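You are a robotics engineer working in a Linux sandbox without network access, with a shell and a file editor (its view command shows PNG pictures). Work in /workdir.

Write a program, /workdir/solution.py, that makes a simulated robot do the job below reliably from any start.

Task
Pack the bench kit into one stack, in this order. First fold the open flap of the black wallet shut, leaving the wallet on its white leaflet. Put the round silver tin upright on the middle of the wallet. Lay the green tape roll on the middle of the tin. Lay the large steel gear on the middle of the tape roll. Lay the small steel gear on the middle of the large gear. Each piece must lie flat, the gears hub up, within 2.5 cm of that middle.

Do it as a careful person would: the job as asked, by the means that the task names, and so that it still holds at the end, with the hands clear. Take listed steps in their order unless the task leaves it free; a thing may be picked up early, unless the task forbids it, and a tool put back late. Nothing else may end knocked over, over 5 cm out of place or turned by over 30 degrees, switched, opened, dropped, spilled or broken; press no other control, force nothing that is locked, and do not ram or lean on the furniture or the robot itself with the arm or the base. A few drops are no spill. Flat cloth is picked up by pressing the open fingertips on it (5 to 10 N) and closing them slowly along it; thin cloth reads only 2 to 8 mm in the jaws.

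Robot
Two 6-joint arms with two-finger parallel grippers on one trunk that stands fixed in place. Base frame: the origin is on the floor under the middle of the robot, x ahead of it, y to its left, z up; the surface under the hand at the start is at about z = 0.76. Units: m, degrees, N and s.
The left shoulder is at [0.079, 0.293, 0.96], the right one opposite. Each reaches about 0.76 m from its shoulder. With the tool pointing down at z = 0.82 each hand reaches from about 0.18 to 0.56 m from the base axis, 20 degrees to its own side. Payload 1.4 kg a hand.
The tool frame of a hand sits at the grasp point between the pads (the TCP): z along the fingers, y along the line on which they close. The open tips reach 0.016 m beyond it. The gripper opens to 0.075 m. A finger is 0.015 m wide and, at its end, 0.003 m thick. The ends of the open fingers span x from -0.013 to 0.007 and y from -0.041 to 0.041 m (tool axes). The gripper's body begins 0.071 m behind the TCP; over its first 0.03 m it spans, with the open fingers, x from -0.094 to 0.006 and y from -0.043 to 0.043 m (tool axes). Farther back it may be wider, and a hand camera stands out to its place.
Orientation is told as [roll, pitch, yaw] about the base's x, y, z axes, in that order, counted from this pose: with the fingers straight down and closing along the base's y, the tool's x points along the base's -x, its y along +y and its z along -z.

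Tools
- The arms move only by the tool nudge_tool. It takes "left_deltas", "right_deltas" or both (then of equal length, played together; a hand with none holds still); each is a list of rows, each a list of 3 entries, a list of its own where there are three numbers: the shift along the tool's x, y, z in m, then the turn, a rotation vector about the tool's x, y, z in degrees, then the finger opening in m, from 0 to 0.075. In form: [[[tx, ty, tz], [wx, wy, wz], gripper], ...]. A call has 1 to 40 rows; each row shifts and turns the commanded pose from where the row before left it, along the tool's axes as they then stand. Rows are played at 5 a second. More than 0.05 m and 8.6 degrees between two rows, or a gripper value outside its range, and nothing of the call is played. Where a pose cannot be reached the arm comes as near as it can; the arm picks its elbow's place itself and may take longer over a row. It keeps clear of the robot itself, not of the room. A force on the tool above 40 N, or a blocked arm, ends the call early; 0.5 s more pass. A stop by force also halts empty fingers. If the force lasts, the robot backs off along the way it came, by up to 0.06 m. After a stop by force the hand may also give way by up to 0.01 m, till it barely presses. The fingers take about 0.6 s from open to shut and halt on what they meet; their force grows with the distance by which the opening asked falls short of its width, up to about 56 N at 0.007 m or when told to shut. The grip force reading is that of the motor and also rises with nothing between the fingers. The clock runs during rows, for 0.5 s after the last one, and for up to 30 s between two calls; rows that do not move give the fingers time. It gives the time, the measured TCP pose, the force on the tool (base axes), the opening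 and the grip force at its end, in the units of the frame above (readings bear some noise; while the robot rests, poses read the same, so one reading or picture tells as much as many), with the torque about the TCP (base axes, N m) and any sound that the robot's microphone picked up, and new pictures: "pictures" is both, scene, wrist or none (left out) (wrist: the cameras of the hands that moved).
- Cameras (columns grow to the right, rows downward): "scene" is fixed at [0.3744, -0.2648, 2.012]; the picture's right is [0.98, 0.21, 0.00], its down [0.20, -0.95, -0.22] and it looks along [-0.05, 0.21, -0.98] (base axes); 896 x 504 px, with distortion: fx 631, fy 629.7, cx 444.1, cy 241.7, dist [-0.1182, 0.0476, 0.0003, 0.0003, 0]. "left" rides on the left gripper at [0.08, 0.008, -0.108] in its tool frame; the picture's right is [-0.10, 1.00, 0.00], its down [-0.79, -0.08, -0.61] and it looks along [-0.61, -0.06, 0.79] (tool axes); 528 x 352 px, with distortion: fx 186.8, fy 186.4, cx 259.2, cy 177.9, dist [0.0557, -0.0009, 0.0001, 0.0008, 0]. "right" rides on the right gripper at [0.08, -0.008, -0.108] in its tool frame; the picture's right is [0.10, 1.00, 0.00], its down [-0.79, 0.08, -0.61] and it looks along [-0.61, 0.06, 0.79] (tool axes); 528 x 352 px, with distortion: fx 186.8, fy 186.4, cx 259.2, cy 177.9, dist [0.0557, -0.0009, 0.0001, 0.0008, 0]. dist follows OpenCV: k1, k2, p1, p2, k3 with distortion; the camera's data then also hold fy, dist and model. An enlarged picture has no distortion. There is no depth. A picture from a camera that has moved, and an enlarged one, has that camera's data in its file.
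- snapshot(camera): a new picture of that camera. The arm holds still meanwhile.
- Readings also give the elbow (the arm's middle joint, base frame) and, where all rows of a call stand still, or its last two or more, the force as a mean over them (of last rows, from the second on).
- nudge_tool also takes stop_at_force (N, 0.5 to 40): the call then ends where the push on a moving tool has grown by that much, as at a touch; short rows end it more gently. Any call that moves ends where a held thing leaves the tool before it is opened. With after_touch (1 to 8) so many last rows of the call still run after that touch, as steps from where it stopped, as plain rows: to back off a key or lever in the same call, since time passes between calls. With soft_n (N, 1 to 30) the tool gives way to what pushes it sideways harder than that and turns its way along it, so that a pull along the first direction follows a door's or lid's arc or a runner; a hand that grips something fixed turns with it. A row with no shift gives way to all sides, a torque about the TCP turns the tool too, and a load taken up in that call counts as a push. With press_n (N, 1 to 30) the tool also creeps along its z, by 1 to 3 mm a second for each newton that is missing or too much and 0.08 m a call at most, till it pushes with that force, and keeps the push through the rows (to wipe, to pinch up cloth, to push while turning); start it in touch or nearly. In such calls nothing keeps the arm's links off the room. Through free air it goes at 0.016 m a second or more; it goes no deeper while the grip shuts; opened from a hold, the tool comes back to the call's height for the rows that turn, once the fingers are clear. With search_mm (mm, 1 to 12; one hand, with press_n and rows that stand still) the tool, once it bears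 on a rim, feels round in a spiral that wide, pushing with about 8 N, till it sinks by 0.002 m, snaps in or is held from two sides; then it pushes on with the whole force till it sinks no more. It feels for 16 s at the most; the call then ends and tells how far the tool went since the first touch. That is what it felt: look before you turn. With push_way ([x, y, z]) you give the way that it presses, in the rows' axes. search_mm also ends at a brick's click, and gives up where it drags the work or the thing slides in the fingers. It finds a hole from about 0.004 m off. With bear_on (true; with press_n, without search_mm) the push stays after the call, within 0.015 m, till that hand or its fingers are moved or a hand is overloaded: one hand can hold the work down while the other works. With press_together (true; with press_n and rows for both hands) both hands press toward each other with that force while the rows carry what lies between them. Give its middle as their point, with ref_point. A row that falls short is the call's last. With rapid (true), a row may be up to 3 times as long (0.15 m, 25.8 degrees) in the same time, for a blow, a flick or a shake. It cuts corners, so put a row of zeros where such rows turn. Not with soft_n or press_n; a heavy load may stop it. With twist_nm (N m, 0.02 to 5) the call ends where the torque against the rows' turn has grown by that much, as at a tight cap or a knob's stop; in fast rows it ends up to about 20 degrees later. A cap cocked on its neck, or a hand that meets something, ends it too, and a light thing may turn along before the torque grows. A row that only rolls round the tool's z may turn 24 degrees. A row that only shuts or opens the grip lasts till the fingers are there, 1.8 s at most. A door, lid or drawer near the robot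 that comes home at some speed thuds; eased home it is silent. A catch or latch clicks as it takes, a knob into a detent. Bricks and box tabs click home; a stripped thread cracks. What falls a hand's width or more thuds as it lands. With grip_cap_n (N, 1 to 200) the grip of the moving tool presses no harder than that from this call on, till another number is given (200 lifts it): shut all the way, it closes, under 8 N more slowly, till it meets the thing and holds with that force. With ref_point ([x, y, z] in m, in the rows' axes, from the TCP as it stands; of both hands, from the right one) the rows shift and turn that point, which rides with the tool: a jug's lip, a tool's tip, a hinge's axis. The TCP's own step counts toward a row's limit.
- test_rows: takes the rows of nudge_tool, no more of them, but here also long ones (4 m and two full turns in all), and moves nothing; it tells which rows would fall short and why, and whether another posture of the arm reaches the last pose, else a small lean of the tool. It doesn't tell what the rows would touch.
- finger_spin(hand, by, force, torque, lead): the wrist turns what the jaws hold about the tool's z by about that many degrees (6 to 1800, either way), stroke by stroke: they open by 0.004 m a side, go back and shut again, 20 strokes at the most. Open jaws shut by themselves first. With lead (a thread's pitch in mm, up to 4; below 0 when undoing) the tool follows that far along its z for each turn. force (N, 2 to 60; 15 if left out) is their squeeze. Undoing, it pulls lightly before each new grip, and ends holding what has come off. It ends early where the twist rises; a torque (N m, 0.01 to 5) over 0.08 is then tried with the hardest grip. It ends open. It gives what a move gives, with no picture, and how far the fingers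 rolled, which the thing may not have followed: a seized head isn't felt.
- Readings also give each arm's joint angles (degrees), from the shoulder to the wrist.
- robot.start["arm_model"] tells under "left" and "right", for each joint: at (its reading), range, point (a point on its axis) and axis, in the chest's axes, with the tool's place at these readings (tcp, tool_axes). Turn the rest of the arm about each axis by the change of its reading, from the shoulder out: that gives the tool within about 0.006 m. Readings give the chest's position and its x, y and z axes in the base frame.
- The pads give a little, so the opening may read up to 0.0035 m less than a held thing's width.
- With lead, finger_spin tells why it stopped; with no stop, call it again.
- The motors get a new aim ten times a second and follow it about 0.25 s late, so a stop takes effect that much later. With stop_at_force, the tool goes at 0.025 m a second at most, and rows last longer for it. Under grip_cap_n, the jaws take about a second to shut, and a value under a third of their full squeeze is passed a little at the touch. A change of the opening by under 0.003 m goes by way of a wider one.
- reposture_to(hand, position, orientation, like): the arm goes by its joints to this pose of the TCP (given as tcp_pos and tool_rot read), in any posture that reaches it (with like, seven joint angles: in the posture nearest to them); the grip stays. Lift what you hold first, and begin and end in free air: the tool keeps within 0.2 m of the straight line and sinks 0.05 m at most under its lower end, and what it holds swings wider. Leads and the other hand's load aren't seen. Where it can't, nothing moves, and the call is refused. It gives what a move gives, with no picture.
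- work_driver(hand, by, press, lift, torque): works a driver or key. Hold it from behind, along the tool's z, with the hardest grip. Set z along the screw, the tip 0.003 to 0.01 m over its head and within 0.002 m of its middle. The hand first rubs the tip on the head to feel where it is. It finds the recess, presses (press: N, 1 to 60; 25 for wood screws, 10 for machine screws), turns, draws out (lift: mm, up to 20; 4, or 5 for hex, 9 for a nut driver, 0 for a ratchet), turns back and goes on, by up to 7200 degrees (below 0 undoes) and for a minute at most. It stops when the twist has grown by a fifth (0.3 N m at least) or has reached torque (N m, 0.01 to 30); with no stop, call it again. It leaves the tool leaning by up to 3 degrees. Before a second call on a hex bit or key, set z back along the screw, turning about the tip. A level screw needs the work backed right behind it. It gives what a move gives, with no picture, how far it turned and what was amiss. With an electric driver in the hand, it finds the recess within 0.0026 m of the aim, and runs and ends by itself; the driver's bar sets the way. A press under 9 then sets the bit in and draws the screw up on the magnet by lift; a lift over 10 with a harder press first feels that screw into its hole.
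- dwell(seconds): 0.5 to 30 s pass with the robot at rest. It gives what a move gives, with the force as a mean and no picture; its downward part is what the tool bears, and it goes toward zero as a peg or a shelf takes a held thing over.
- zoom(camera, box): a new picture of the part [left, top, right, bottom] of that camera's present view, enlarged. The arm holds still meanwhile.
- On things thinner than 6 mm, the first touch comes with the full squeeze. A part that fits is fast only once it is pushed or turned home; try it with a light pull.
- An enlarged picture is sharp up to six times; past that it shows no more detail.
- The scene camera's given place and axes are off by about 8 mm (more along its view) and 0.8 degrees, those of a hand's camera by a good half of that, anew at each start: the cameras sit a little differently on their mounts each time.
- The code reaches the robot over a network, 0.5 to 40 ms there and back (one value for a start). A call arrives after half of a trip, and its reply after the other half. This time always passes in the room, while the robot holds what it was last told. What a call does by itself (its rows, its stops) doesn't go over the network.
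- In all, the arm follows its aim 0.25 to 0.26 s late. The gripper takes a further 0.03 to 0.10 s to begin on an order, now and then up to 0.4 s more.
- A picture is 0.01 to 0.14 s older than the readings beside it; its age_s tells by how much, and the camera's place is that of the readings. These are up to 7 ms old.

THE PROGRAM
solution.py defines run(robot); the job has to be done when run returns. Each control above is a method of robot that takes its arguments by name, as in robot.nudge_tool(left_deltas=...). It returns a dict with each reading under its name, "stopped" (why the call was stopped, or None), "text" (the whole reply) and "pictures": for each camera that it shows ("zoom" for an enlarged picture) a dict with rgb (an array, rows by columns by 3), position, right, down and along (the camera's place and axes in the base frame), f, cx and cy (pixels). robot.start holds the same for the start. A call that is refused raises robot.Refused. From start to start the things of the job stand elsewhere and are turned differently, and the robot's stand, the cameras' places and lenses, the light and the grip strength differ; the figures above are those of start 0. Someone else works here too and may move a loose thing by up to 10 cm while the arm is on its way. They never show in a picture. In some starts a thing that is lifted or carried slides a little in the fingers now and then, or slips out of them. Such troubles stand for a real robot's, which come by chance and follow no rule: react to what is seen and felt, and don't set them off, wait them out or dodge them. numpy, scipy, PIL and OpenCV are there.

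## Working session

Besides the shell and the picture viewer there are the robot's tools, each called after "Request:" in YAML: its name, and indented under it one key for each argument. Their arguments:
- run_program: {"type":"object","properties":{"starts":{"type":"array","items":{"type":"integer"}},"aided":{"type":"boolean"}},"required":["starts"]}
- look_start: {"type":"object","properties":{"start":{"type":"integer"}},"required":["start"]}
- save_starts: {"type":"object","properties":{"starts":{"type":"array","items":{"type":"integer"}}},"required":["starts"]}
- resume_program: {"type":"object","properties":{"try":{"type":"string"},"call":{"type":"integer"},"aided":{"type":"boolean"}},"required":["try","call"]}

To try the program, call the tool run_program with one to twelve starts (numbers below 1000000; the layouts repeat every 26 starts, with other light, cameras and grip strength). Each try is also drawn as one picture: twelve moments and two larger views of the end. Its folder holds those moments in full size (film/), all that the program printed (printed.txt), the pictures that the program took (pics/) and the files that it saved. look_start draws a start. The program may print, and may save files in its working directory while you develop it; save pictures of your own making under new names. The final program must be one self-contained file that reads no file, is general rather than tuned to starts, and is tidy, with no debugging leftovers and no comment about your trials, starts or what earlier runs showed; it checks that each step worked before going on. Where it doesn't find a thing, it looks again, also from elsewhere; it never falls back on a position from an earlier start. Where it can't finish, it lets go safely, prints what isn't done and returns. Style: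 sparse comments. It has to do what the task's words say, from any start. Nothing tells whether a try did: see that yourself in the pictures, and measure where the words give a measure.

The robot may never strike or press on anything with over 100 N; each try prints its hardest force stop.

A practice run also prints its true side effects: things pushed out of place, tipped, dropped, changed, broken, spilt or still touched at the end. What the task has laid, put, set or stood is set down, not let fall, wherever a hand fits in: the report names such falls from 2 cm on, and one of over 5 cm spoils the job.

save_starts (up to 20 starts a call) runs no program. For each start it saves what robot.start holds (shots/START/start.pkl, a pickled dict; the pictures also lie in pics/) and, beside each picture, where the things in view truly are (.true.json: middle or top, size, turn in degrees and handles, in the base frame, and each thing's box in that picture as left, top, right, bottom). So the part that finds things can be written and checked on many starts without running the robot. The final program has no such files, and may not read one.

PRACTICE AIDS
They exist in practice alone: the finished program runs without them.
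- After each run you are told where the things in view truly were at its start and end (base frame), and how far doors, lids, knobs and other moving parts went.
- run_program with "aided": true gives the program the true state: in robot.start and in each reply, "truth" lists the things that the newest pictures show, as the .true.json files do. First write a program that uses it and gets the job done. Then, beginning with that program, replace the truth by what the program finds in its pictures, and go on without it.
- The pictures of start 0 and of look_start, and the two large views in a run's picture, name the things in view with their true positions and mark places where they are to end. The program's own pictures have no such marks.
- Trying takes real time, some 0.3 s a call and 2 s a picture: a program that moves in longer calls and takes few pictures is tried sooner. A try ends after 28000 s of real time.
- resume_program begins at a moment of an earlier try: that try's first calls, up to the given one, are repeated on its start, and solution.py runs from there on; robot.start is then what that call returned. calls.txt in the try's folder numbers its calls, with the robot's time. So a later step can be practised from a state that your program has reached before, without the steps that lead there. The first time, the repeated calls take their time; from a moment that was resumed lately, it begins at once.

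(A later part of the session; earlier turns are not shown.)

View /workdir/m.png

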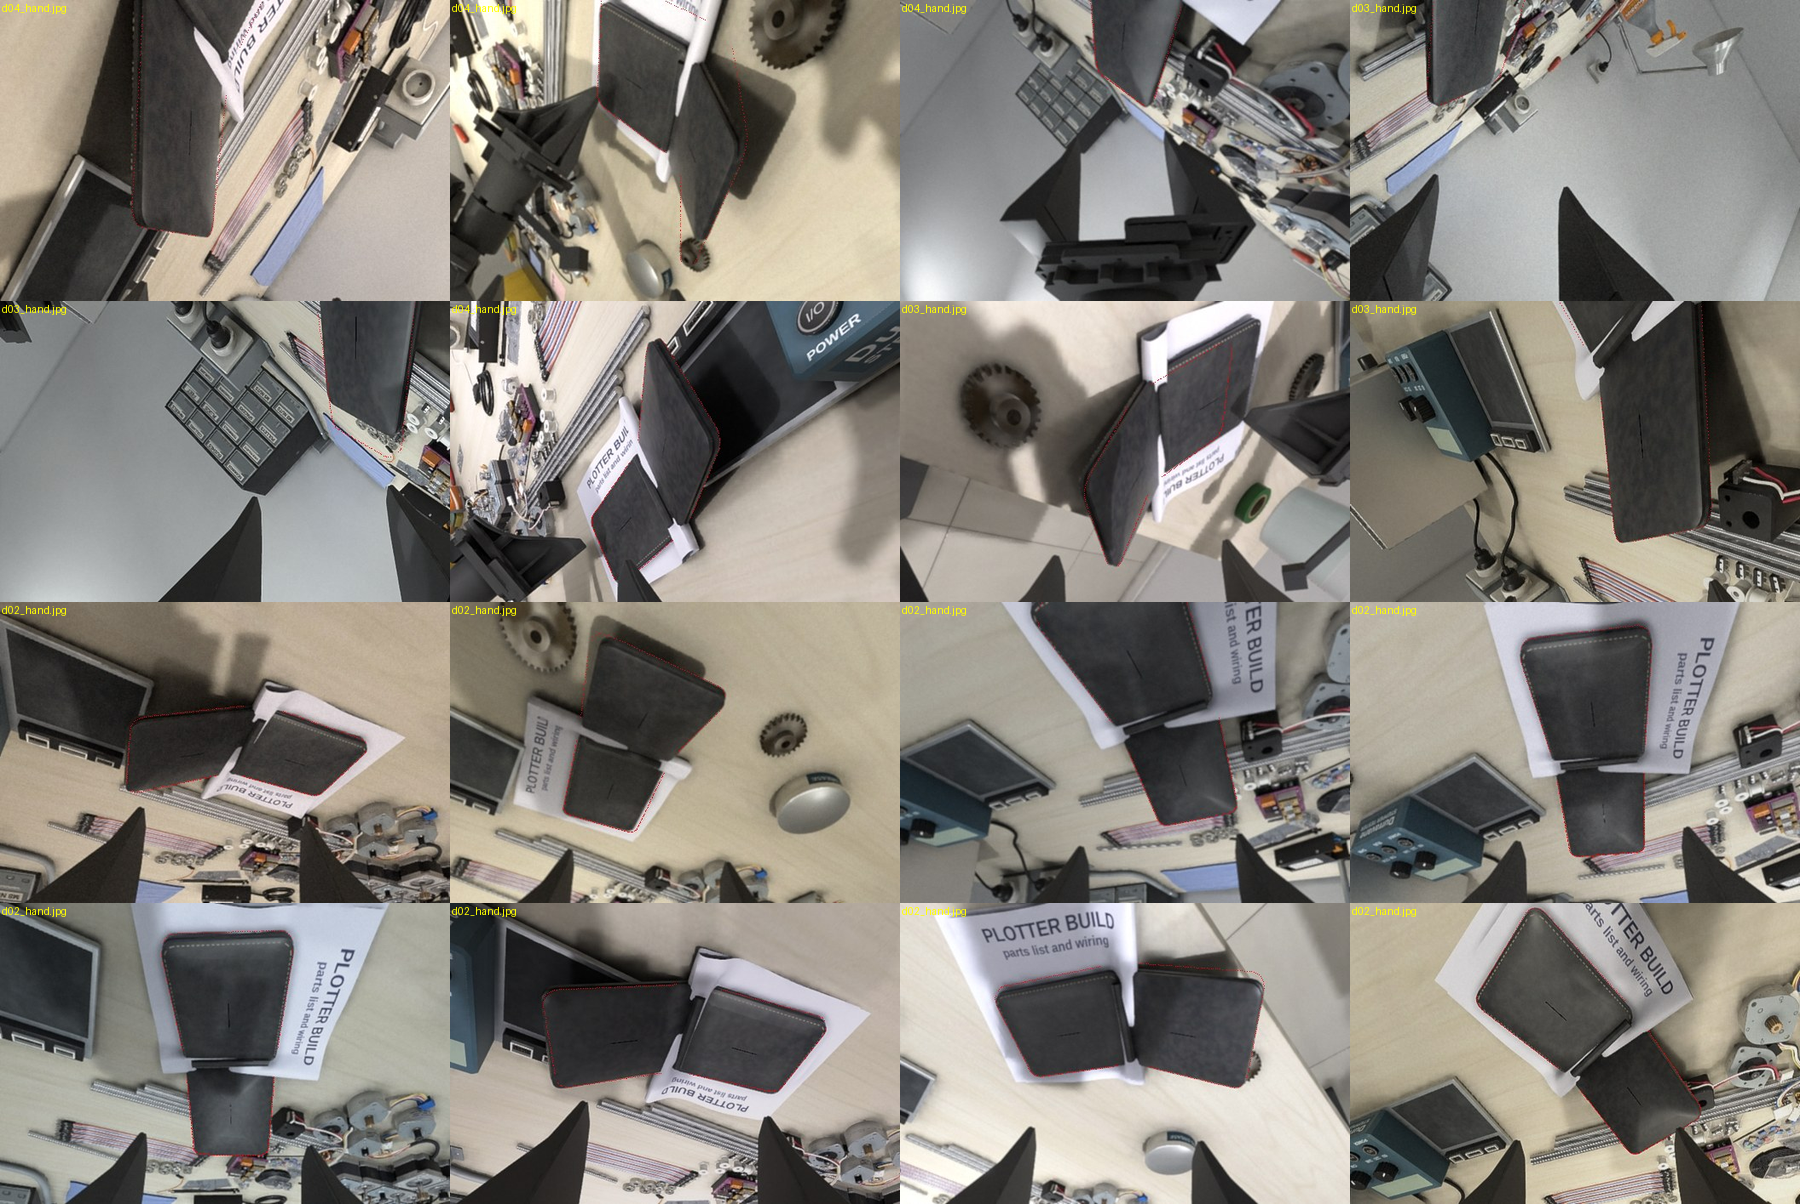

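```bash
cd /workdir && ls && wc -l *.py
```

```text
__pycache__
a.txt
arm.py
b.txt
dbg.py
dev.py
eyes.py
fits.pkl
fold.py
last.sh
lib0.py
m.png
m1.png
m2.png
mont.py
pics
plot.py
runs
shots
solution.py
srch.py
start0
summ.py
t_c.py
t_crop.py
t_dim.py
t_fing.py
t_fing2.py
t_fit.py
t_hand.py
t_plan.py
t_q.py
t_reach.py
t_srch.py
t_tab.py
t_wal.py
t_wal2.py
t_wal3.py
task.py
vis.py
wal.py
  237 arm.py
   18 dbg.py
   14 dev.py
  227 eyes.py
  188 fold.py
  106 lib0.py
   13 mont.py
    9 plot.py
   18 solution.py
   44 srch.py
   10 summ.py
   11 t_c.py
    9 t_crop.py
   25 t_dim.py
   18 t_fing.py
   35 t_fing2.py
   26 t_fit.py
   15 t_hand.py
   26 t_plan.py
   16 t_q.py
    9 t_reach.py
   12 t_srch.py
    5 t_tab.py
   23 t_wal.py
   10 t_wal2.py
   15 t_wal3.py
  326 task.py
  375 vis.py
  137 wal.py
 1977 total
```

```bash
cd /workdir && cat vis.py
```

```text
from contextlib import suppress
from itertools import chain, product

import cv2
import numpy as np
from scipy.spatial.transform import Rotation

UP = np.array([0.0, 0.0, 1.0])
TABLE = 0.76


def turn(vector):
    return cv2.Rodrigues(np.asarray(vector, float))[0]


def turn_of(matrix):
    return Rotation.from_matrix(matrix).as_rotvec()


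def unit(v):
    return v / np.linalg.norm(v, axis=-1, keepdims=True)


def righting(a, b):
    """The least turn that takes one direction to another."""
    axis = np.cross(a, b)
    return axis * np.arctan2(np.linalg.norm(axis), a @ b) / max(np.linalg.norm(axis), 1e-9)


def blur(image, sigma):
    return cv2.GaussianBlur(image, (0, 0), sigma)


def sample(image, uv):
    uv = np.asarray(uv, np.float32)
    if not uv.size:
        return np.zeros(uv.shape[:-1] + image.shape[2:], image.dtype)
    flat = uv if uv.ndim == 3 else uv[None]
    values = cv2.remap(image, flat[..., 0], flat[..., 1], cv2.INTER_LINEAR)
    return values if uv.ndim == 3 else values[0]


def edge_field(rgb, sigma=0.9):
    """Edge direction at each pixel as a doubled-angle vector, weighted by local contrast."""
    image = blur(np.log(rgb.astype(np.float32) + 24), sigma)
    gx, gy = cv2.Sobel(image, -1, 1, 0, scale=0.125), cv2.Sobel(image, -1, 0, 1, scale=0.125)
    xx, yy, xy = (blur((a * b).sum(2), sigma) for a, b in ((gx, gx), (gy, gy), (gx, gy)))
    energy = xx + yy
    noise = np.percentile(energy[energy > 0][::7], 25) if energy.any() else 1.0
    level = blur(energy, 3 * sigma) + 0.5 * energy + 8 * noise
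    return np.dstack([xx - yy, 2 * xy]) / level[..., None]


def doubled(normal):
    return np.stack([normal[..., 0] ** 2 - normal[..., 1] ** 2, 2 * normal[..., 0] * normal[..., 1]], -1)


class View:
    def __init__(self, picture):
        self.rgb = picture["rgb"]
        self.pos = np.array(picture["position"], float)
        axes = np.array([picture[k] for k in ("right", "down", "along")], float).T
        self.axes = Rotation.from_matrix(axes).as_matrix()
        self.f = np.array([picture["f"], picture.get("fy", picture["f"])], float)
        self.centre = np.array([picture["cx"], picture["cy"]], float)
        self.dist = np.array(picture.get("dist", np.zeros(5)), float)
        self.size = np.array(self.rgb.shape[1::-1])
        self.tint = np.median(self.rgb[::8, ::8].reshape(-1, 3), 0) + 8.0
        self.mask = self.blocker = self._edges = None

    @property
    def edges(self):
        if self._edges is None:
            self._edges = edge_field(self.rgb)
        return self._edges

    def depth(self, points):
        return (points - self.pos) @ self.axes[:, 2]

    def pixel(self, point):
        """Size of a pixel at that point, in metres."""
        return self.depth(point) / self.f[0]

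    def project(self, points):
        local = (points - self.pos) @ self.axes
        z = np.maximum(local[..., 2], 1e-4)
        x, y = np.clip(local[..., 0] / z, -3, 3), np.clip(local[..., 1] / z, -3, 3)
        k1, k2, p1, p2, k3 = self.dist
        r = x * x + y * y
        gain = 1 + r * (k1 + r * (k2 + r * k3))
        u = x * gain + 2 * p1 * x * y + p2 * (r + 2 * x * x)
        v = y * gain + p1 * (r + 2 * y * y) + 2 * p2 * x * y
        return np.stack([u, v], -1) * self.f + self.centre

    def inside(self, uv, margin=2):
        return np.all((uv > margin) & (uv < self.size - 1 - margin), -1)


class Plan:
    """A picture redrawn on the plane through a centre that faces up, or some other way."""

    def __init__(self, view, centre, half, step, normal=UP):
        self.view, self.step, self.normal, self.level = view, step, normal, centre @ normal
        first = np.array([1.0, 0, 0]) if normal is UP else unit(np.cross(view.axes[:, 1], normal))
        self.basis = np.array([first, np.cross(normal, first)])
        self.origin = self.basis @ centre - half
        grid = np.dstack(np.meshgrid(*(self.origin[:, None] + step * np.arange(int(2 * half / step)))))
        uv = view.project(grid @ self.basis + self.level * normal)
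        shrink = step / view.pixel(centre)
        source = blur(view.rgb, 0.4 * shrink) if shrink > 1.5 else view.rgb
        self.rgb, self.valid = sample(source, uv), view.inside(uv, 1)
        self.rgb[~self.valid] = 0

    def edges(self, sigma=0.8):
        inner = cv2.erode(self.valid.astype(np.uint8), np.ones((7, 7), np.uint8))
        return edge_field(self.rgb, sigma) * inner[..., None]

    def scale(self, points):
        """How much larger things at those points are drawn than they are."""
        return (self.level - self.view.pos @ self.normal) / ((points - self.view.pos) @ self.normal)

    def project(self, points):
        met = self.view.pos + (points - self.view.pos) * self.scale(points)[..., None]
        return (met @ self.basis.T - self.origin) / self.step


def polyline(corners, spacing=0.001):
    """Points along the segments between the corners, with their directions."""
    points, ways = [], []
    for a, b in zip(corners[:-1], corners[1:]):
        a, b = np.array(a, float), np.array(b, float)
        count = max(1, round(np.linalg.norm(b - a) / spacing))
        points.append(a + (b - a) * ((np.arange(count) + 0.5) / count)[:, None])
        ways.append(np.tile(unit(b - a), (count, 1)))
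    return np.hstack([np.vstack(points), np.vstack(ways)])


def circle(radius, z, spacing=0.001):
    a = np.linspace(0, 2 * np.pi, int(2 * np.pi * radius / spacing), endpoint=False)
    return np.c_[radius * np.cos(a), radius * np.sin(a), 0 * a + z, -np.sin(a), np.cos(a), 0 * a]


def behind(points, eye, radius, low, high):
    """Which points an upright cylinder about the origin hides from the eye."""
    ray = eye - points
    a = (ray[:, :2] ** 2).sum(1) + 1e-12
    b = (ray[:, :2] * points[:, :2]).sum(1) / a
    square = b * b - ((points[:, :2] ** 2).sum(1) - radius ** 2) / a
    root = np.sqrt(np.maximum(square, 0))
    rise = np.where(np.abs(ray[:, 2]) < 1e-9, 1e-9, ray[:, 2])
    t0, t1 = (low - points[:, 2]) / rise, (high - points[:, 2]) / rise
    enter = np.maximum.reduce([-b - root, np.minimum(t0, t1), 0 * a])
    leave = np.minimum.reduce([-b + root, np.maximum(t0, t1), 0 * a + 1])
    return (square > 0) & (leave > enter)


class Piece:
    """A round thing: cylinders (radius, low, high), further circles (radius, z) and maybe teeth."""

    def __init__(self, name, solids, rings, teeth=0):
        self.name, self.solids, self.teeth = name, solids, teeth
        self.radius, self.height = max(s[0] for s in solids), solids[-1][2]
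        self.face = max(s[2] for s in solids if s[0] == self.radius)
        lines = [circle(r, z) for r, z in rings]
        self.walls = solids
        if teeth:
            tip, root = self.radius, self.radius - 0.0027
            self.solids, self.walls = [(root, 0, self.face)] + solids[1:], solids[1:]
            angle = 2 * np.pi / teeth * (np.arange(teeth)[:, None] + [-0.29, -0.13, 0.13, 0.29]).ravel()
            radius = np.tile([root, tip, tip, root], teeth)
            corners = np.c_[radius * np.cos(angle), radius * np.sin(angle), 0 * angle]
            ring = np.vstack([corners, corners[:1]])
            lines.append(polyline(ring + self.face * UP, 0.0014))
            self.skirt = np.vstack([polyline([c, c + self.face * UP], 0.003) for c in corners[radius == tip]]
                                   + [polyline(corners[i + 1:i + 3]) for i in range(0, len(corners), 4)])
        self.lines = np.vstack(lines)

    def hides(self, points, eye, slack=-0.0003):
        hidden = [behind(points, eye, r + slack, low - slack, high + slack) for r, low, high in self.solids]
        return np.any(hidden, 0)

    def outline(self, eye):
        """The edges that show from the eye, as rows of point and direction in the piece's frame."""
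        lines = [self.lines]
        away, bearing = np.hypot(*eye[:2]), np.arctan2(eye[1], eye[0])
        for radius, low, high in self.walls:
            if away > max(1.5 * radius, 0.3 * abs(eye[2])):
                for a in bearing + np.arccos(radius / away) * np.array([-1, 1]):
                    foot = radius * np.array([np.cos(a), np.sin(a), 0])
                    lines.append(polyline([foot + low * UP, foot + high * UP]))
        if self.teeth:
            facing = (unit(self.skirt[:, :2]) * unit(eye - self.skirt[:, :3])[:, :2]).sum(1)
            lines.append(self.skirt[facing > 0.25])
        lines = np.vstack(lines)
        return lines[~self.hides(lines[:, :3], eye)]


def gear(name, radius, teeth):
    return Piece(name, [(radius, 0, 0.008), (0.009, 0.008, 0.016)],
                 [(0.009, 0.016), (0.004, 0.016), (0.009, 0.008)], teeth)


TIN = Piece("silver tin", [(0.0345, 0, 0.02), (0.036, 0.02, 0.0277)],
            [(0.0343, 0), (0.0345, 0.0025), (0.036, 0.02), (0.0358, 0.0277)])
TAPE = Piece("green tape roll", [(0.031, 0, 0.019)],
             [(0.031, 0), (0.031, 0.019), (0.0203, 0.019), (0.0173, 0.019)])
LARGE = gear("large gear", 0.026, 32)
SMALL = gear("small gear", 0.02, 24)
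PIECES = (TIN, TAPE, LARGE, SMALL)


class Pose:
    def __init__(self, pos, axes=np.eye(3), score=0.0):
        self.pos, self.axes, self.score = np.array(pos, float), np.array(axes, float), score

    def apply(self, points):
        return points @ self.axes.T + self.pos

    def local(self, points):
        return (points - self.pos) @ self.axes

    def __matmul__(self, other):
        return Pose(self.apply(other.pos), self.axes @ other.axes, other.score)

    def inverse(self):
        return Pose(-self.pos @ self.axes, self.axes.T)


def drawn(shape, pose, view, canvas):
    """A shape's edges as points in space, places on the canvas and normals there."""
    lines = shape.outline(pose.local(view.pos))
    points = pose.apply(lines[:, :3])
    uv = canvas.project(points)
    along = canvas.project(points + 1e-4 * lines[:, 3:] @ pose.axes.T) - uv
    length = np.linalg.norm(along, axis=1)
    keep = length > 0.2 * length.sum() / max(len(length), 1)
    if view.mask is not None:
        keep &= sample(view.mask, view.project(points)) == 0
    if view.blocker is not None:
        piece, place = view.blocker
        keep &= ~piece.hides(place.local(points), place.local(view.pos), 0.001)
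    normal = along[keep, ::-1] * [-1, 1] / length[keep, None]
    return points[keep], uv[keep], normal


def edge_score(shape, pose, view):
    _, uv, normal = drawn(shape, pose, view, view)
    keep = view.inside(uv)
    if keep.sum() < 30:
        return 0.0
    steps = np.linspace(-1, 1, 3)[None, :, None] * max(0.7, 0.00025 / view.pixel(pose.pos))
    field = sample(view.edges, uv[keep, None] + steps * normal[keep, None])
    match = (field * doubled(normal[keep])[:, None]).sum(2).max(1)
    return float(np.clip(match, 0, 0.7).mean() / 0.7 * min(1, keep.mean() / 0.7))


def refine(shape, pose, view, prior, spread, reaches=(2.0, 1.5, 1.0, 0.7, 0.5, 0.4, 0.4)):
    """Pull a pose onto the picture's edges; prior and spread (m and rad) hold what they leave free.

    A seventh spread lets the shape's hinge bend as well.
    """
    pose, stiffness = Pose(pose.pos, pose.axes), np.diag(1 / np.square(spread))
    for reach in reaches:
        points, uv, normal = drawn(shape, pose, view, view)
        keep = view.inside(uv)
        if keep.sum() < 30:
            return Pose(pose.pos, pose.axes)
        points, uv, normal = points[keep], uv[keep], normal[keep]
        pixel = view.pixel(pose.pos)
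        span = max(1.2, reach * 0.001 / pixel)
        steps = np.linspace(-2 * span, 2 * span, 25)
        field = sample(view.edges, uv[:, None] + steps[None, :, None] * normal[:, None])
        match = np.maximum((field * doubled(normal)[:, None]).sum(2), 0)
        peak = (match[:, 1:-1] >= match[:, :-2]) & (match[:, 1:-1] > match[:, 2:])
        merit = peak * match[:, 1:-1] * np.exp(-0.5 * (steps[1:-1] / span) ** 2)
        index, rows = merit.argmax(1) + 1, np.arange(len(uv))
        a, b, c = (match[rows, index + k] for k in (-1, 0, 1))
        gap = steps[index] + (steps[1] - steps[0]) * np.clip((a - c) / (2 * (a - 2 * b + c) - 1e-9), -1, 1)
        weight = np.minimum(b, 0.7) ** 2 * (merit.max(1) > 0.05)
        pull = np.stack([((view.project(points + 1e-5 * e) - uv) * normal).sum(1) / 1e-5 for e in np.eye(3)], 1)
        slope = np.hstack([pull, np.cross(points - pose.pos, pull)])
        off = np.r_[pose.pos - prior.pos, turn_of(pose.axes @ prior.axes.T)]
        if len(spread) > 6:
            slope, off = np.c_[slope, slope[:, 3:] @ pose.axes[:, 1] * shape.swings(pose.local(points))], np.r_[off, 0]
        step = np.zeros(len(spread))
        for _ in range(3):
            w = weight / (1 + ((gap - slope @ step) / (0.5 * span)) ** 2) / (1.5 * span) ** 2
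            step = np.linalg.solve(slope.T * w @ slope + stiffness, slope.T @ (w * gap) - stiffness @ off)
        pose = Pose(pose.pos + step[:3], turn(step[3:6]) @ pose.axes)
        if len(spread) > 6:
            shape.bend(np.degrees(step[6]))
    pose.score = edge_score(shape, pose, view)
    return pose


def match_map(shape, pose, plan, field):
    """How well the shape's edges fit at every shift in a plan, and the shift of its first cell."""
    _, uv, normal = drawn(shape, pose, plan.view, plan)
    if len(uv) < 30 or np.ptp(uv, axis=0).max() > 2 * len(field):
        return np.zeros(field.shape[:2], np.float32), np.zeros(2)
    low = np.floor(uv.min(0))
    cell = np.round(uv - low).astype(int)
    stencil = np.zeros((*(cell.max(0)[::-1] + 1), 2), np.float32)
    np.add.at(stencil, (cell[:, 1], cell[:, 0]), doubled(normal) / len(uv))
    half = np.array(stencil.shape[1::-1]) // 2
    fit = sum(cv2.filter2D(field[..., k], -1, stencil[..., k], borderType=cv2.BORDER_CONSTANT) for k in (0, 1))
    return fit, -(low + half) * plan.step


def peaks(fit, count, gap):
    top = (fit == cv2.dilate(fit, np.ones((2 * gap + 1,) * 2, np.uint8))) & (fit > 0)
    rows, columns = np.nonzero(top)
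    order = np.argsort(-fit[rows, columns])[:count]
    return [(fit[rows[i], columns[i]], np.array([columns[i], rows[i]])) for i in order]


def locate(piece, view, guess, within, lean=0.0, rise=0.0, keep=6):
    """Best pose of a piece within some distance of a guess whose lean and height are that unsure."""
    centre = guess.apply(piece.face * UP)
    sight = unit(centre - view.pos)
    plan = Plan(view, centre, within + piece.radius + 0.012, 0.0007, UP if within > 1.5 * rise and sight[2] < -0.35 else -sight)
    field = blur(plan.edges(), 0.8)
    across = unit(np.cross(UP, sight))
    rings = 0 if lean < 0.025 else int(np.ceil(lean / 0.12))
    leans = [(a / max(rings, 1), b / max(rings, 1)) for a, b in product(range(-rings, rings + 1), repeat=2)
             if a * a + b * b <= rings * rings + 1]
    span = rise if plan.normal is UP else within
    found = []
    for depth in np.linspace(-span, span, 1 + 2 * round(span / 0.006)) if span > 0.003 else (0,):
        middle = centre + sight * depth / (sight @ plan.normal)
        for a, b in leans:
            for phase in np.arange(4) / 4 / piece.teeth if piece.teeth else (0,):
                axes = turn(lean * (a * across + b * np.cross(across, UP))) @ guess.axes @ turn(2 * np.pi * phase * UP)
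                pose = Pose(middle - axes[:, 2] * piece.face, axes)
                fit, first = match_map(piece, pose, plan, field)
                for value, cell in peaks(fit, 2, 4):
                    shift = (first + cell * plan.step) @ plan.basis / plan.scale(middle)
                    if np.linalg.norm(shift) < within * 1.2:
                        found.append((value, Pose(pose.pos + shift, axes)))
    found.sort(key=lambda item: -item[0])
    spread = [0.05, 0.05, max(rise, 0.0003), max(lean, 0.002), max(lean, 0.002), 1.0]
    reaches = (1.0, 0.8, 0.7, 0.6, 0.5, 0.4, 0.4) if piece.teeth else (1.5, 1.2, 1.0, 0.7, 0.5, 0.4, 0.4)
    fits = [refine(piece, pose, view, guess, spread, reaches) for _, pose in found[:keep]]
    return max(fits, key=lambda pose: pose.score, default=Pose(guess.pos, guess.axes))


FINGER = np.array([[-28, 0, -16], [-4.2, 0, 16], [6.5, 0.3, 15.3], [7, 2.5, 15.3], [7, 6.4, -9], [7, 14.7, -30]]) / 1000


class Fingers:
    """Both fingers' outline as a hand camera sees it, in the tool frame."""

    def __init__(self, width):
        edge = FINGER + [0, width / 2, 0]
        self.lines = np.vstack([polyline(edge * [1, side, 1], 0.0007) for side in (-1, 1)])

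    def outline(self, eye):
        return self.lines


def locate_fingers(view, hand, width):
    shape = Fingers(width)
    field = blur(view.edges, max(1.0, 0.0006 / view.pixel(hand.pos)))
    grid = np.arange(-0.011, 0.0111, 0.001)
    shifts = np.array([[a, b, 0] for a in grid for b in grid]) @ view.axes.T
    found = []
    for depth in np.arange(-0.009, 0.0091, 0.003):
        pose = Pose(hand.pos + depth * view.axes[:, 2], hand.axes)
        points, _, normal = drawn(shape, pose, view, view)
        fit = (sample(field, view.project(points + shifts[:, None])) * doubled(normal)).sum(2).mean(1)
        found.append((fit.max(), Pose(pose.pos + shifts[fit.argmax()], pose.axes)))
    found.sort(key=lambda item: -item[0])
    spread = [0.004] * 3 + [0.005] * 3
    fits = [refine(shape, pose, view, hand, spread, (1.0, 0.7, 0.5, 0.4, 0.4)) for _, pose in found[:3]]
    return max(fits, key=lambda pose: pose.score)
```

```bash
cd /workdir && cat arm.py
```

```text
from vis import *

DOWN = np.diag([-1.0, 1.0, -1.0])
OPEN = 0.075
CLEAR = 0.95
PARK = np.radians([-70, 5, 92, 62, 90, 0])


class Failed(Exception):
    """A step did not work out."""


def tool_axes(heading, tilt, spin=0.0):
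    """Fingers pointing down, leaned by tilt toward the heading, then spun about themselves (degrees)."""
    return Rotation.from_euler("ZYZ", [heading, -tilt, spin], degrees=True).as_matrix() @ DOWN


def moved(pose, by):
    return Pose(pose.pos + by, pose.axes)


def cross(a, b):
    return np.array([a[1] * b[2] - a[2] * b[1], a[2] * b[0] - a[0] * b[2], a[0] * b[1] - a[1] * b[0]])


def angle_about(axis, a, b):
    return np.arctan2(axis @ cross(a, b), a @ b - (a @ axis) * (b @ axis))


class Chain:
    """Kinematics of an arm with a swivel, three parallel joints and a wrist of two crossing ones."""

    def __init__(self, start, side):
        model = start["arm_model"][side]
        chest = Pose(start["chest position"], np.array(start["chest axes"]).T)
        used = [i for i, axis in enumerate(model["axis"]) if np.linalg.norm(axis) > 0.5]
        self.zero = np.radians(model["at"])[used]
        self.low, self.high = np.radians(model["range"])[used].T
        points = chest.apply(np.array(model["point"])[used])
        axes = unit(np.array(model["axis"])[used] @ chest.axes.T)
        axes[1:4] = pitch = unit(axes[1] - axes[0] * (axes[0] @ axes[1]))
        axes[4] = unit(axes[4] - pitch * (pitch @ axes[4]))
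        axes[5] = unit(axes[5] - axes[4] * (axes[4] @ axes[5]))
        points[4:] = points[5] + axes[5] * (axes[5] @ (points[4] - points[5]))
        self.points, self.axes = points - np.outer((points - points[0]) @ pitch, pitch), axes
        tool = chest @ Pose(model["tcp"], np.array(model["tool_axes"]).T)
        self.tool = Pose(tool.pos, Rotation.from_matrix(tool.axes).as_matrix())

    def forward(self, q):
        pose = self.tool
        for axis, point, angle in zip(self.axes[::-1], self.points[::-1], (q - self.zero)[::-1]):
            spin = turn(axis * angle)
            pose = Pose(point - spin @ point, spin) @ pose
        return pose

    def solve(self, pose):
        """Joint angles for a pose, and the room left there (degrees to a limit, or mm of reach)."""
        foot, shoulder, elbow, cuff, wrist, _ = self.points
        swivel, pitch, _, _, yaw, roll = self.axes
        goal = pose.apply(self.tool.local(wrist)) - foot
        first = angle_about(swivel, wrist - foot, goal)
        back = turn(-first * swivel)
        rest = back @ pose.axes @ self.tool.axes.T
        total = angle_about(pitch, cross(pitch, roll), cross(pitch, rest @ roll))
        rest = turn(-total * pitch) @ rest
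        fifth = angle_about(yaw, roll, rest @ roll)
        sixth = angle_about(roll, yaw, turn(-fifth * yaw) @ rest @ yaw)
        span = back @ goal + foot + turn(total * pitch) @ (cuff - wrist) - shoulder
        upper, lower = elbow - shoulder, cuff - elbow
        a, b, c = (np.sqrt(v @ v) for v in (upper, lower, span))
        bend = angle_about(pitch, upper, lower)
        third = np.sign(bend) * np.arccos(np.clip((c * c - a * a - b * b) / (2 * a * b), -1, 0.998)) - bend
        second = angle_about(pitch, upper + turn(third * pitch) @ lower, span)
        q = self.zero + [first, second, third, total - second - third, fifth, sixth]
        q = (q + np.pi) % (2 * np.pi) - np.pi
        return q, min(np.degrees(np.minimum(q - self.low, self.high - q).min()), 700 * (a + b - c))

    def margin(self, *poses):
        return min(self.solve(pose)[1] for pose in poses)


class Arm:
    def __init__(self, robot, side):
        self.robot, self.side = robot, side
        self.chain = Chain(robot.start, side)
        self.read(robot.start)
        self.aim, self.opening = self.q.copy(), OPEN
        self.mount, self.camera, self.lens = Pose([0, 0, 0]), None, None

    def read(self, reply):
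        side = self.side
        axes = Rotation.from_euler("xyz", reply[side + "_tool_rot"], degrees=True).as_matrix() @ DOWN
        self.pose = Pose(reply[side + "_tcp_pos"], axes)
        self.q = self.chain.solve(self.pose)[0]
        self.width, self.force = reply[side + "_gripper_width"], np.array(reply[side + "_force"])
        self.reply = reply

    @property
    def aimed(self):
        return self.chain.forward(self.aim)

    def heading(self, point):
        way = point - self.chain.points[0]
        return np.degrees(np.arctan2(way[1], way[0]))

    def play(self, path, **options):
        """Send one row for each set of joint angles."""
        path = np.clip(path, self.chain.low + 0.02, self.chain.high - 0.02)
        for first in range(0, len(path), 40):
            rows, last = [], self.aimed
            for q in path[first:first + 40]:
                pose = self.chain.forward(q)
                step = last.inverse() @ pose
                rows.append([step.pos.tolist(), np.degrees(turn_of(step.axes)).tolist(), float(self.opening)])
                last = pose
            try:
                self.read(self.robot.nudge_tool(**{self.side + "_deltas": rows}, **options))
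            except self.robot.Refused as error:
                raise Failed(f"the {self.side} arm refused a move: {error}") from error
            self.aim = q.copy()
            if self.reply["stopped"] or np.linalg.norm(last.pos - self.pose.pos) > 0.05:
                self.aim = self.q.copy()
                raise Failed(f"the {self.side} arm was stopped: {self.reply['stopped']}")

    def between(self, goals, step=0.035):
        """Joint angles in short enough steps from the present aim through the goals."""
        path, q = [], self.aim
        for goal in goals:
            poses = [self.chain.forward(q + (goal - q) * t) for t in np.linspace(0, 1, 9)]
            moves = [a.inverse() @ b for a, b in zip(poses, poses[1:])]
            size = max(max(np.linalg.norm(m.pos) / step, np.linalg.norm(turn_of(m.axes)) / 0.13) for m in moves)
            count = max(1, int(np.ceil(8 * size)))
            path += [q + (goal - q) * (i + 1) / count for i in range(count)]
            q = goal
        return path

    def move(self, *poses, step=0.02, **options):
        """Straight lines from the present aim through the poses."""
        path, last = [], self.aimed
        for pose in poses:
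            spin = turn_of(pose.axes @ last.axes.T)
            count = int(np.ceil(max(np.linalg.norm(pose.pos - last.pos) / step, np.linalg.norm(spin) / 0.1, 1)))
            for t in np.arange(1, count + 1) / count:
                q, room = self.chain.solve(Pose(last.pos + t * (pose.pos - last.pos), turn(t * spin) @ last.axes))
                if room < -4:
                    raise Failed(f"out of the {self.side} arm's reach")
                path.append(q)
            last = pose
        self.play(self.between(path, 0.048), **options)

    def shift(self, by, step=0.02, **options):
        self.move(moved(self.aimed, by), step=step, **options)

    def settle(self, pos, level=0.0007, height=0.003, tries=8):
        """Move the aim on until the soft joints have brought the tool to a place."""
        for _ in range(tries):
            miss = pos - self.pose.pos
            if np.hypot(*miss[:2]) < level and abs(miss[2]) < height:
                break
            self.shift(miss * [0.75, 0.75, 0.8 * (abs(miss[2]) >= height)], 0.004)

    def follow(self, pose, **options):
        """One short step to a pose, allowing for how far the tool now rests from its aim."""
        lag = np.clip(self.aimed.pos - self.pose.pos, -0.014, 0.014)
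        self.move(moved(pose, lag), step=0.007, **options)
        if np.linalg.norm(pose.pos - self.pose.pos) > 0.022:
            raise Failed(f"something is in the way of the {self.side} hand")

    def lower(self, pos, beyond=0.0):
        """Creep down to a place and that far beyond it; True if something stalls the tool on the way."""
        free = 0.011
        trace = []  #D
        for _ in range(60):
            miss, height = pos - self.pose.pos, self.pose.pos[2]
            if miss[2] - beyond > -0.0005:
                break
            sink = np.clip(beyond - miss[2], 0.0012, 0.0025 if miss[2] > -0.005 - beyond / 2 else 0.006)
            self.shift(np.r_[0.75 * miss[:2], -sink])
            lag = self.pose.pos[2] - self.aimed.pos[2]
            trace.append("%.1f/%.1f" % ((self.pose.pos[2] - pos[2]) * 1e3, lag * 1e3))  #D
            if height - self.pose.pos[2] > 0.5 * sink:
                free = lag
            elif lag > free + 0.0035 and miss[2] > -0.004 - beyond or lag > 0.018:
                print("      stall", *trace)  #D
                return True
        print("      lower", *trace)  #D
        return False

    def press(self, depth):
        """Sink the aim in the way that makes the blocked tool push straight down."""
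        slope = np.array([self.chain.forward(self.aim + 1e-4 * e).pos[2] - self.aimed.pos[2] for e in np.eye(6)]) / 1e-4
        self.play([self.aim - depth * slope / (slope @ slope)])

    def grip(self, opening, **options):
        self.opening = float(np.clip(opening, 0, OPEN))
        self.play([self.aim] * 2, **options)

    def drawn_in(self, pose):
        """The pose, moved toward or away from the shoulder as far as the reach demands."""
        inward = unit((self.chain.points[0] - pose.pos) * [1, 1, 0])
        poses = [moved(pose, back * inward) for back in (0, 0.01, 0.02, 0.04, 0.07, 0.1, -0.03, -0.06)]
        return max(poses, key=lambda p: min(self.chain.margin(p), 4))

    def above(self, pose):
        return self.drawn_in(Pose([*pose.pos[:2], max(pose.pos[2], CLEAR)], pose.axes))

    def back_off(self):
        """Lift the fingers off whatever they touch and draw them back along themselves."""
        if self.pose.pos[2] < CLEAR - 0.05:
            lifted = self.drawn_in(moved(self.aimed, 0.03 * UP))
            self.move(lifted, self.drawn_in(moved(lifted, -0.06 * lifted.axes[:, 2])))

    def rise(self):
        if self.aimed.pos[2] < CLEAR - 0.02:
            self.move(self.above(self.aimed))

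    def swing(self, q):
        """Go to joint angles high above the bench, drawn in if the way round is long."""
        wide = abs(q[0] - self.aim[0]) > 0.7
        self.play(self.between([np.r_[a[0], PARK[1:]] for a in (self.aim, q) if wide] + [q]))

    def park(self):
        if np.abs(self.q - PARK).max() > 0.1:
            self.rise()
            self.swing(PARK)

    def travel(self, pose):
        if self.chain.margin(pose) < 0:
            raise Failed(f"out of the {self.side} arm's reach")
        self.rise()
        self.swing(self.chain.solve(self.above(pose))[0])
        self.move(pose)

    def upright(self, points):
        """The least leaning attitude in which the tool comfortably reaches all points."""
        choices = [tool_axes(self.heading(points[0]), tilt) for tilt in range(15, 58, 3)]
        return max(choices, key=lambda axes: min(self.chain.margin(*(Pose(p, axes) for p in points)), 8))
```

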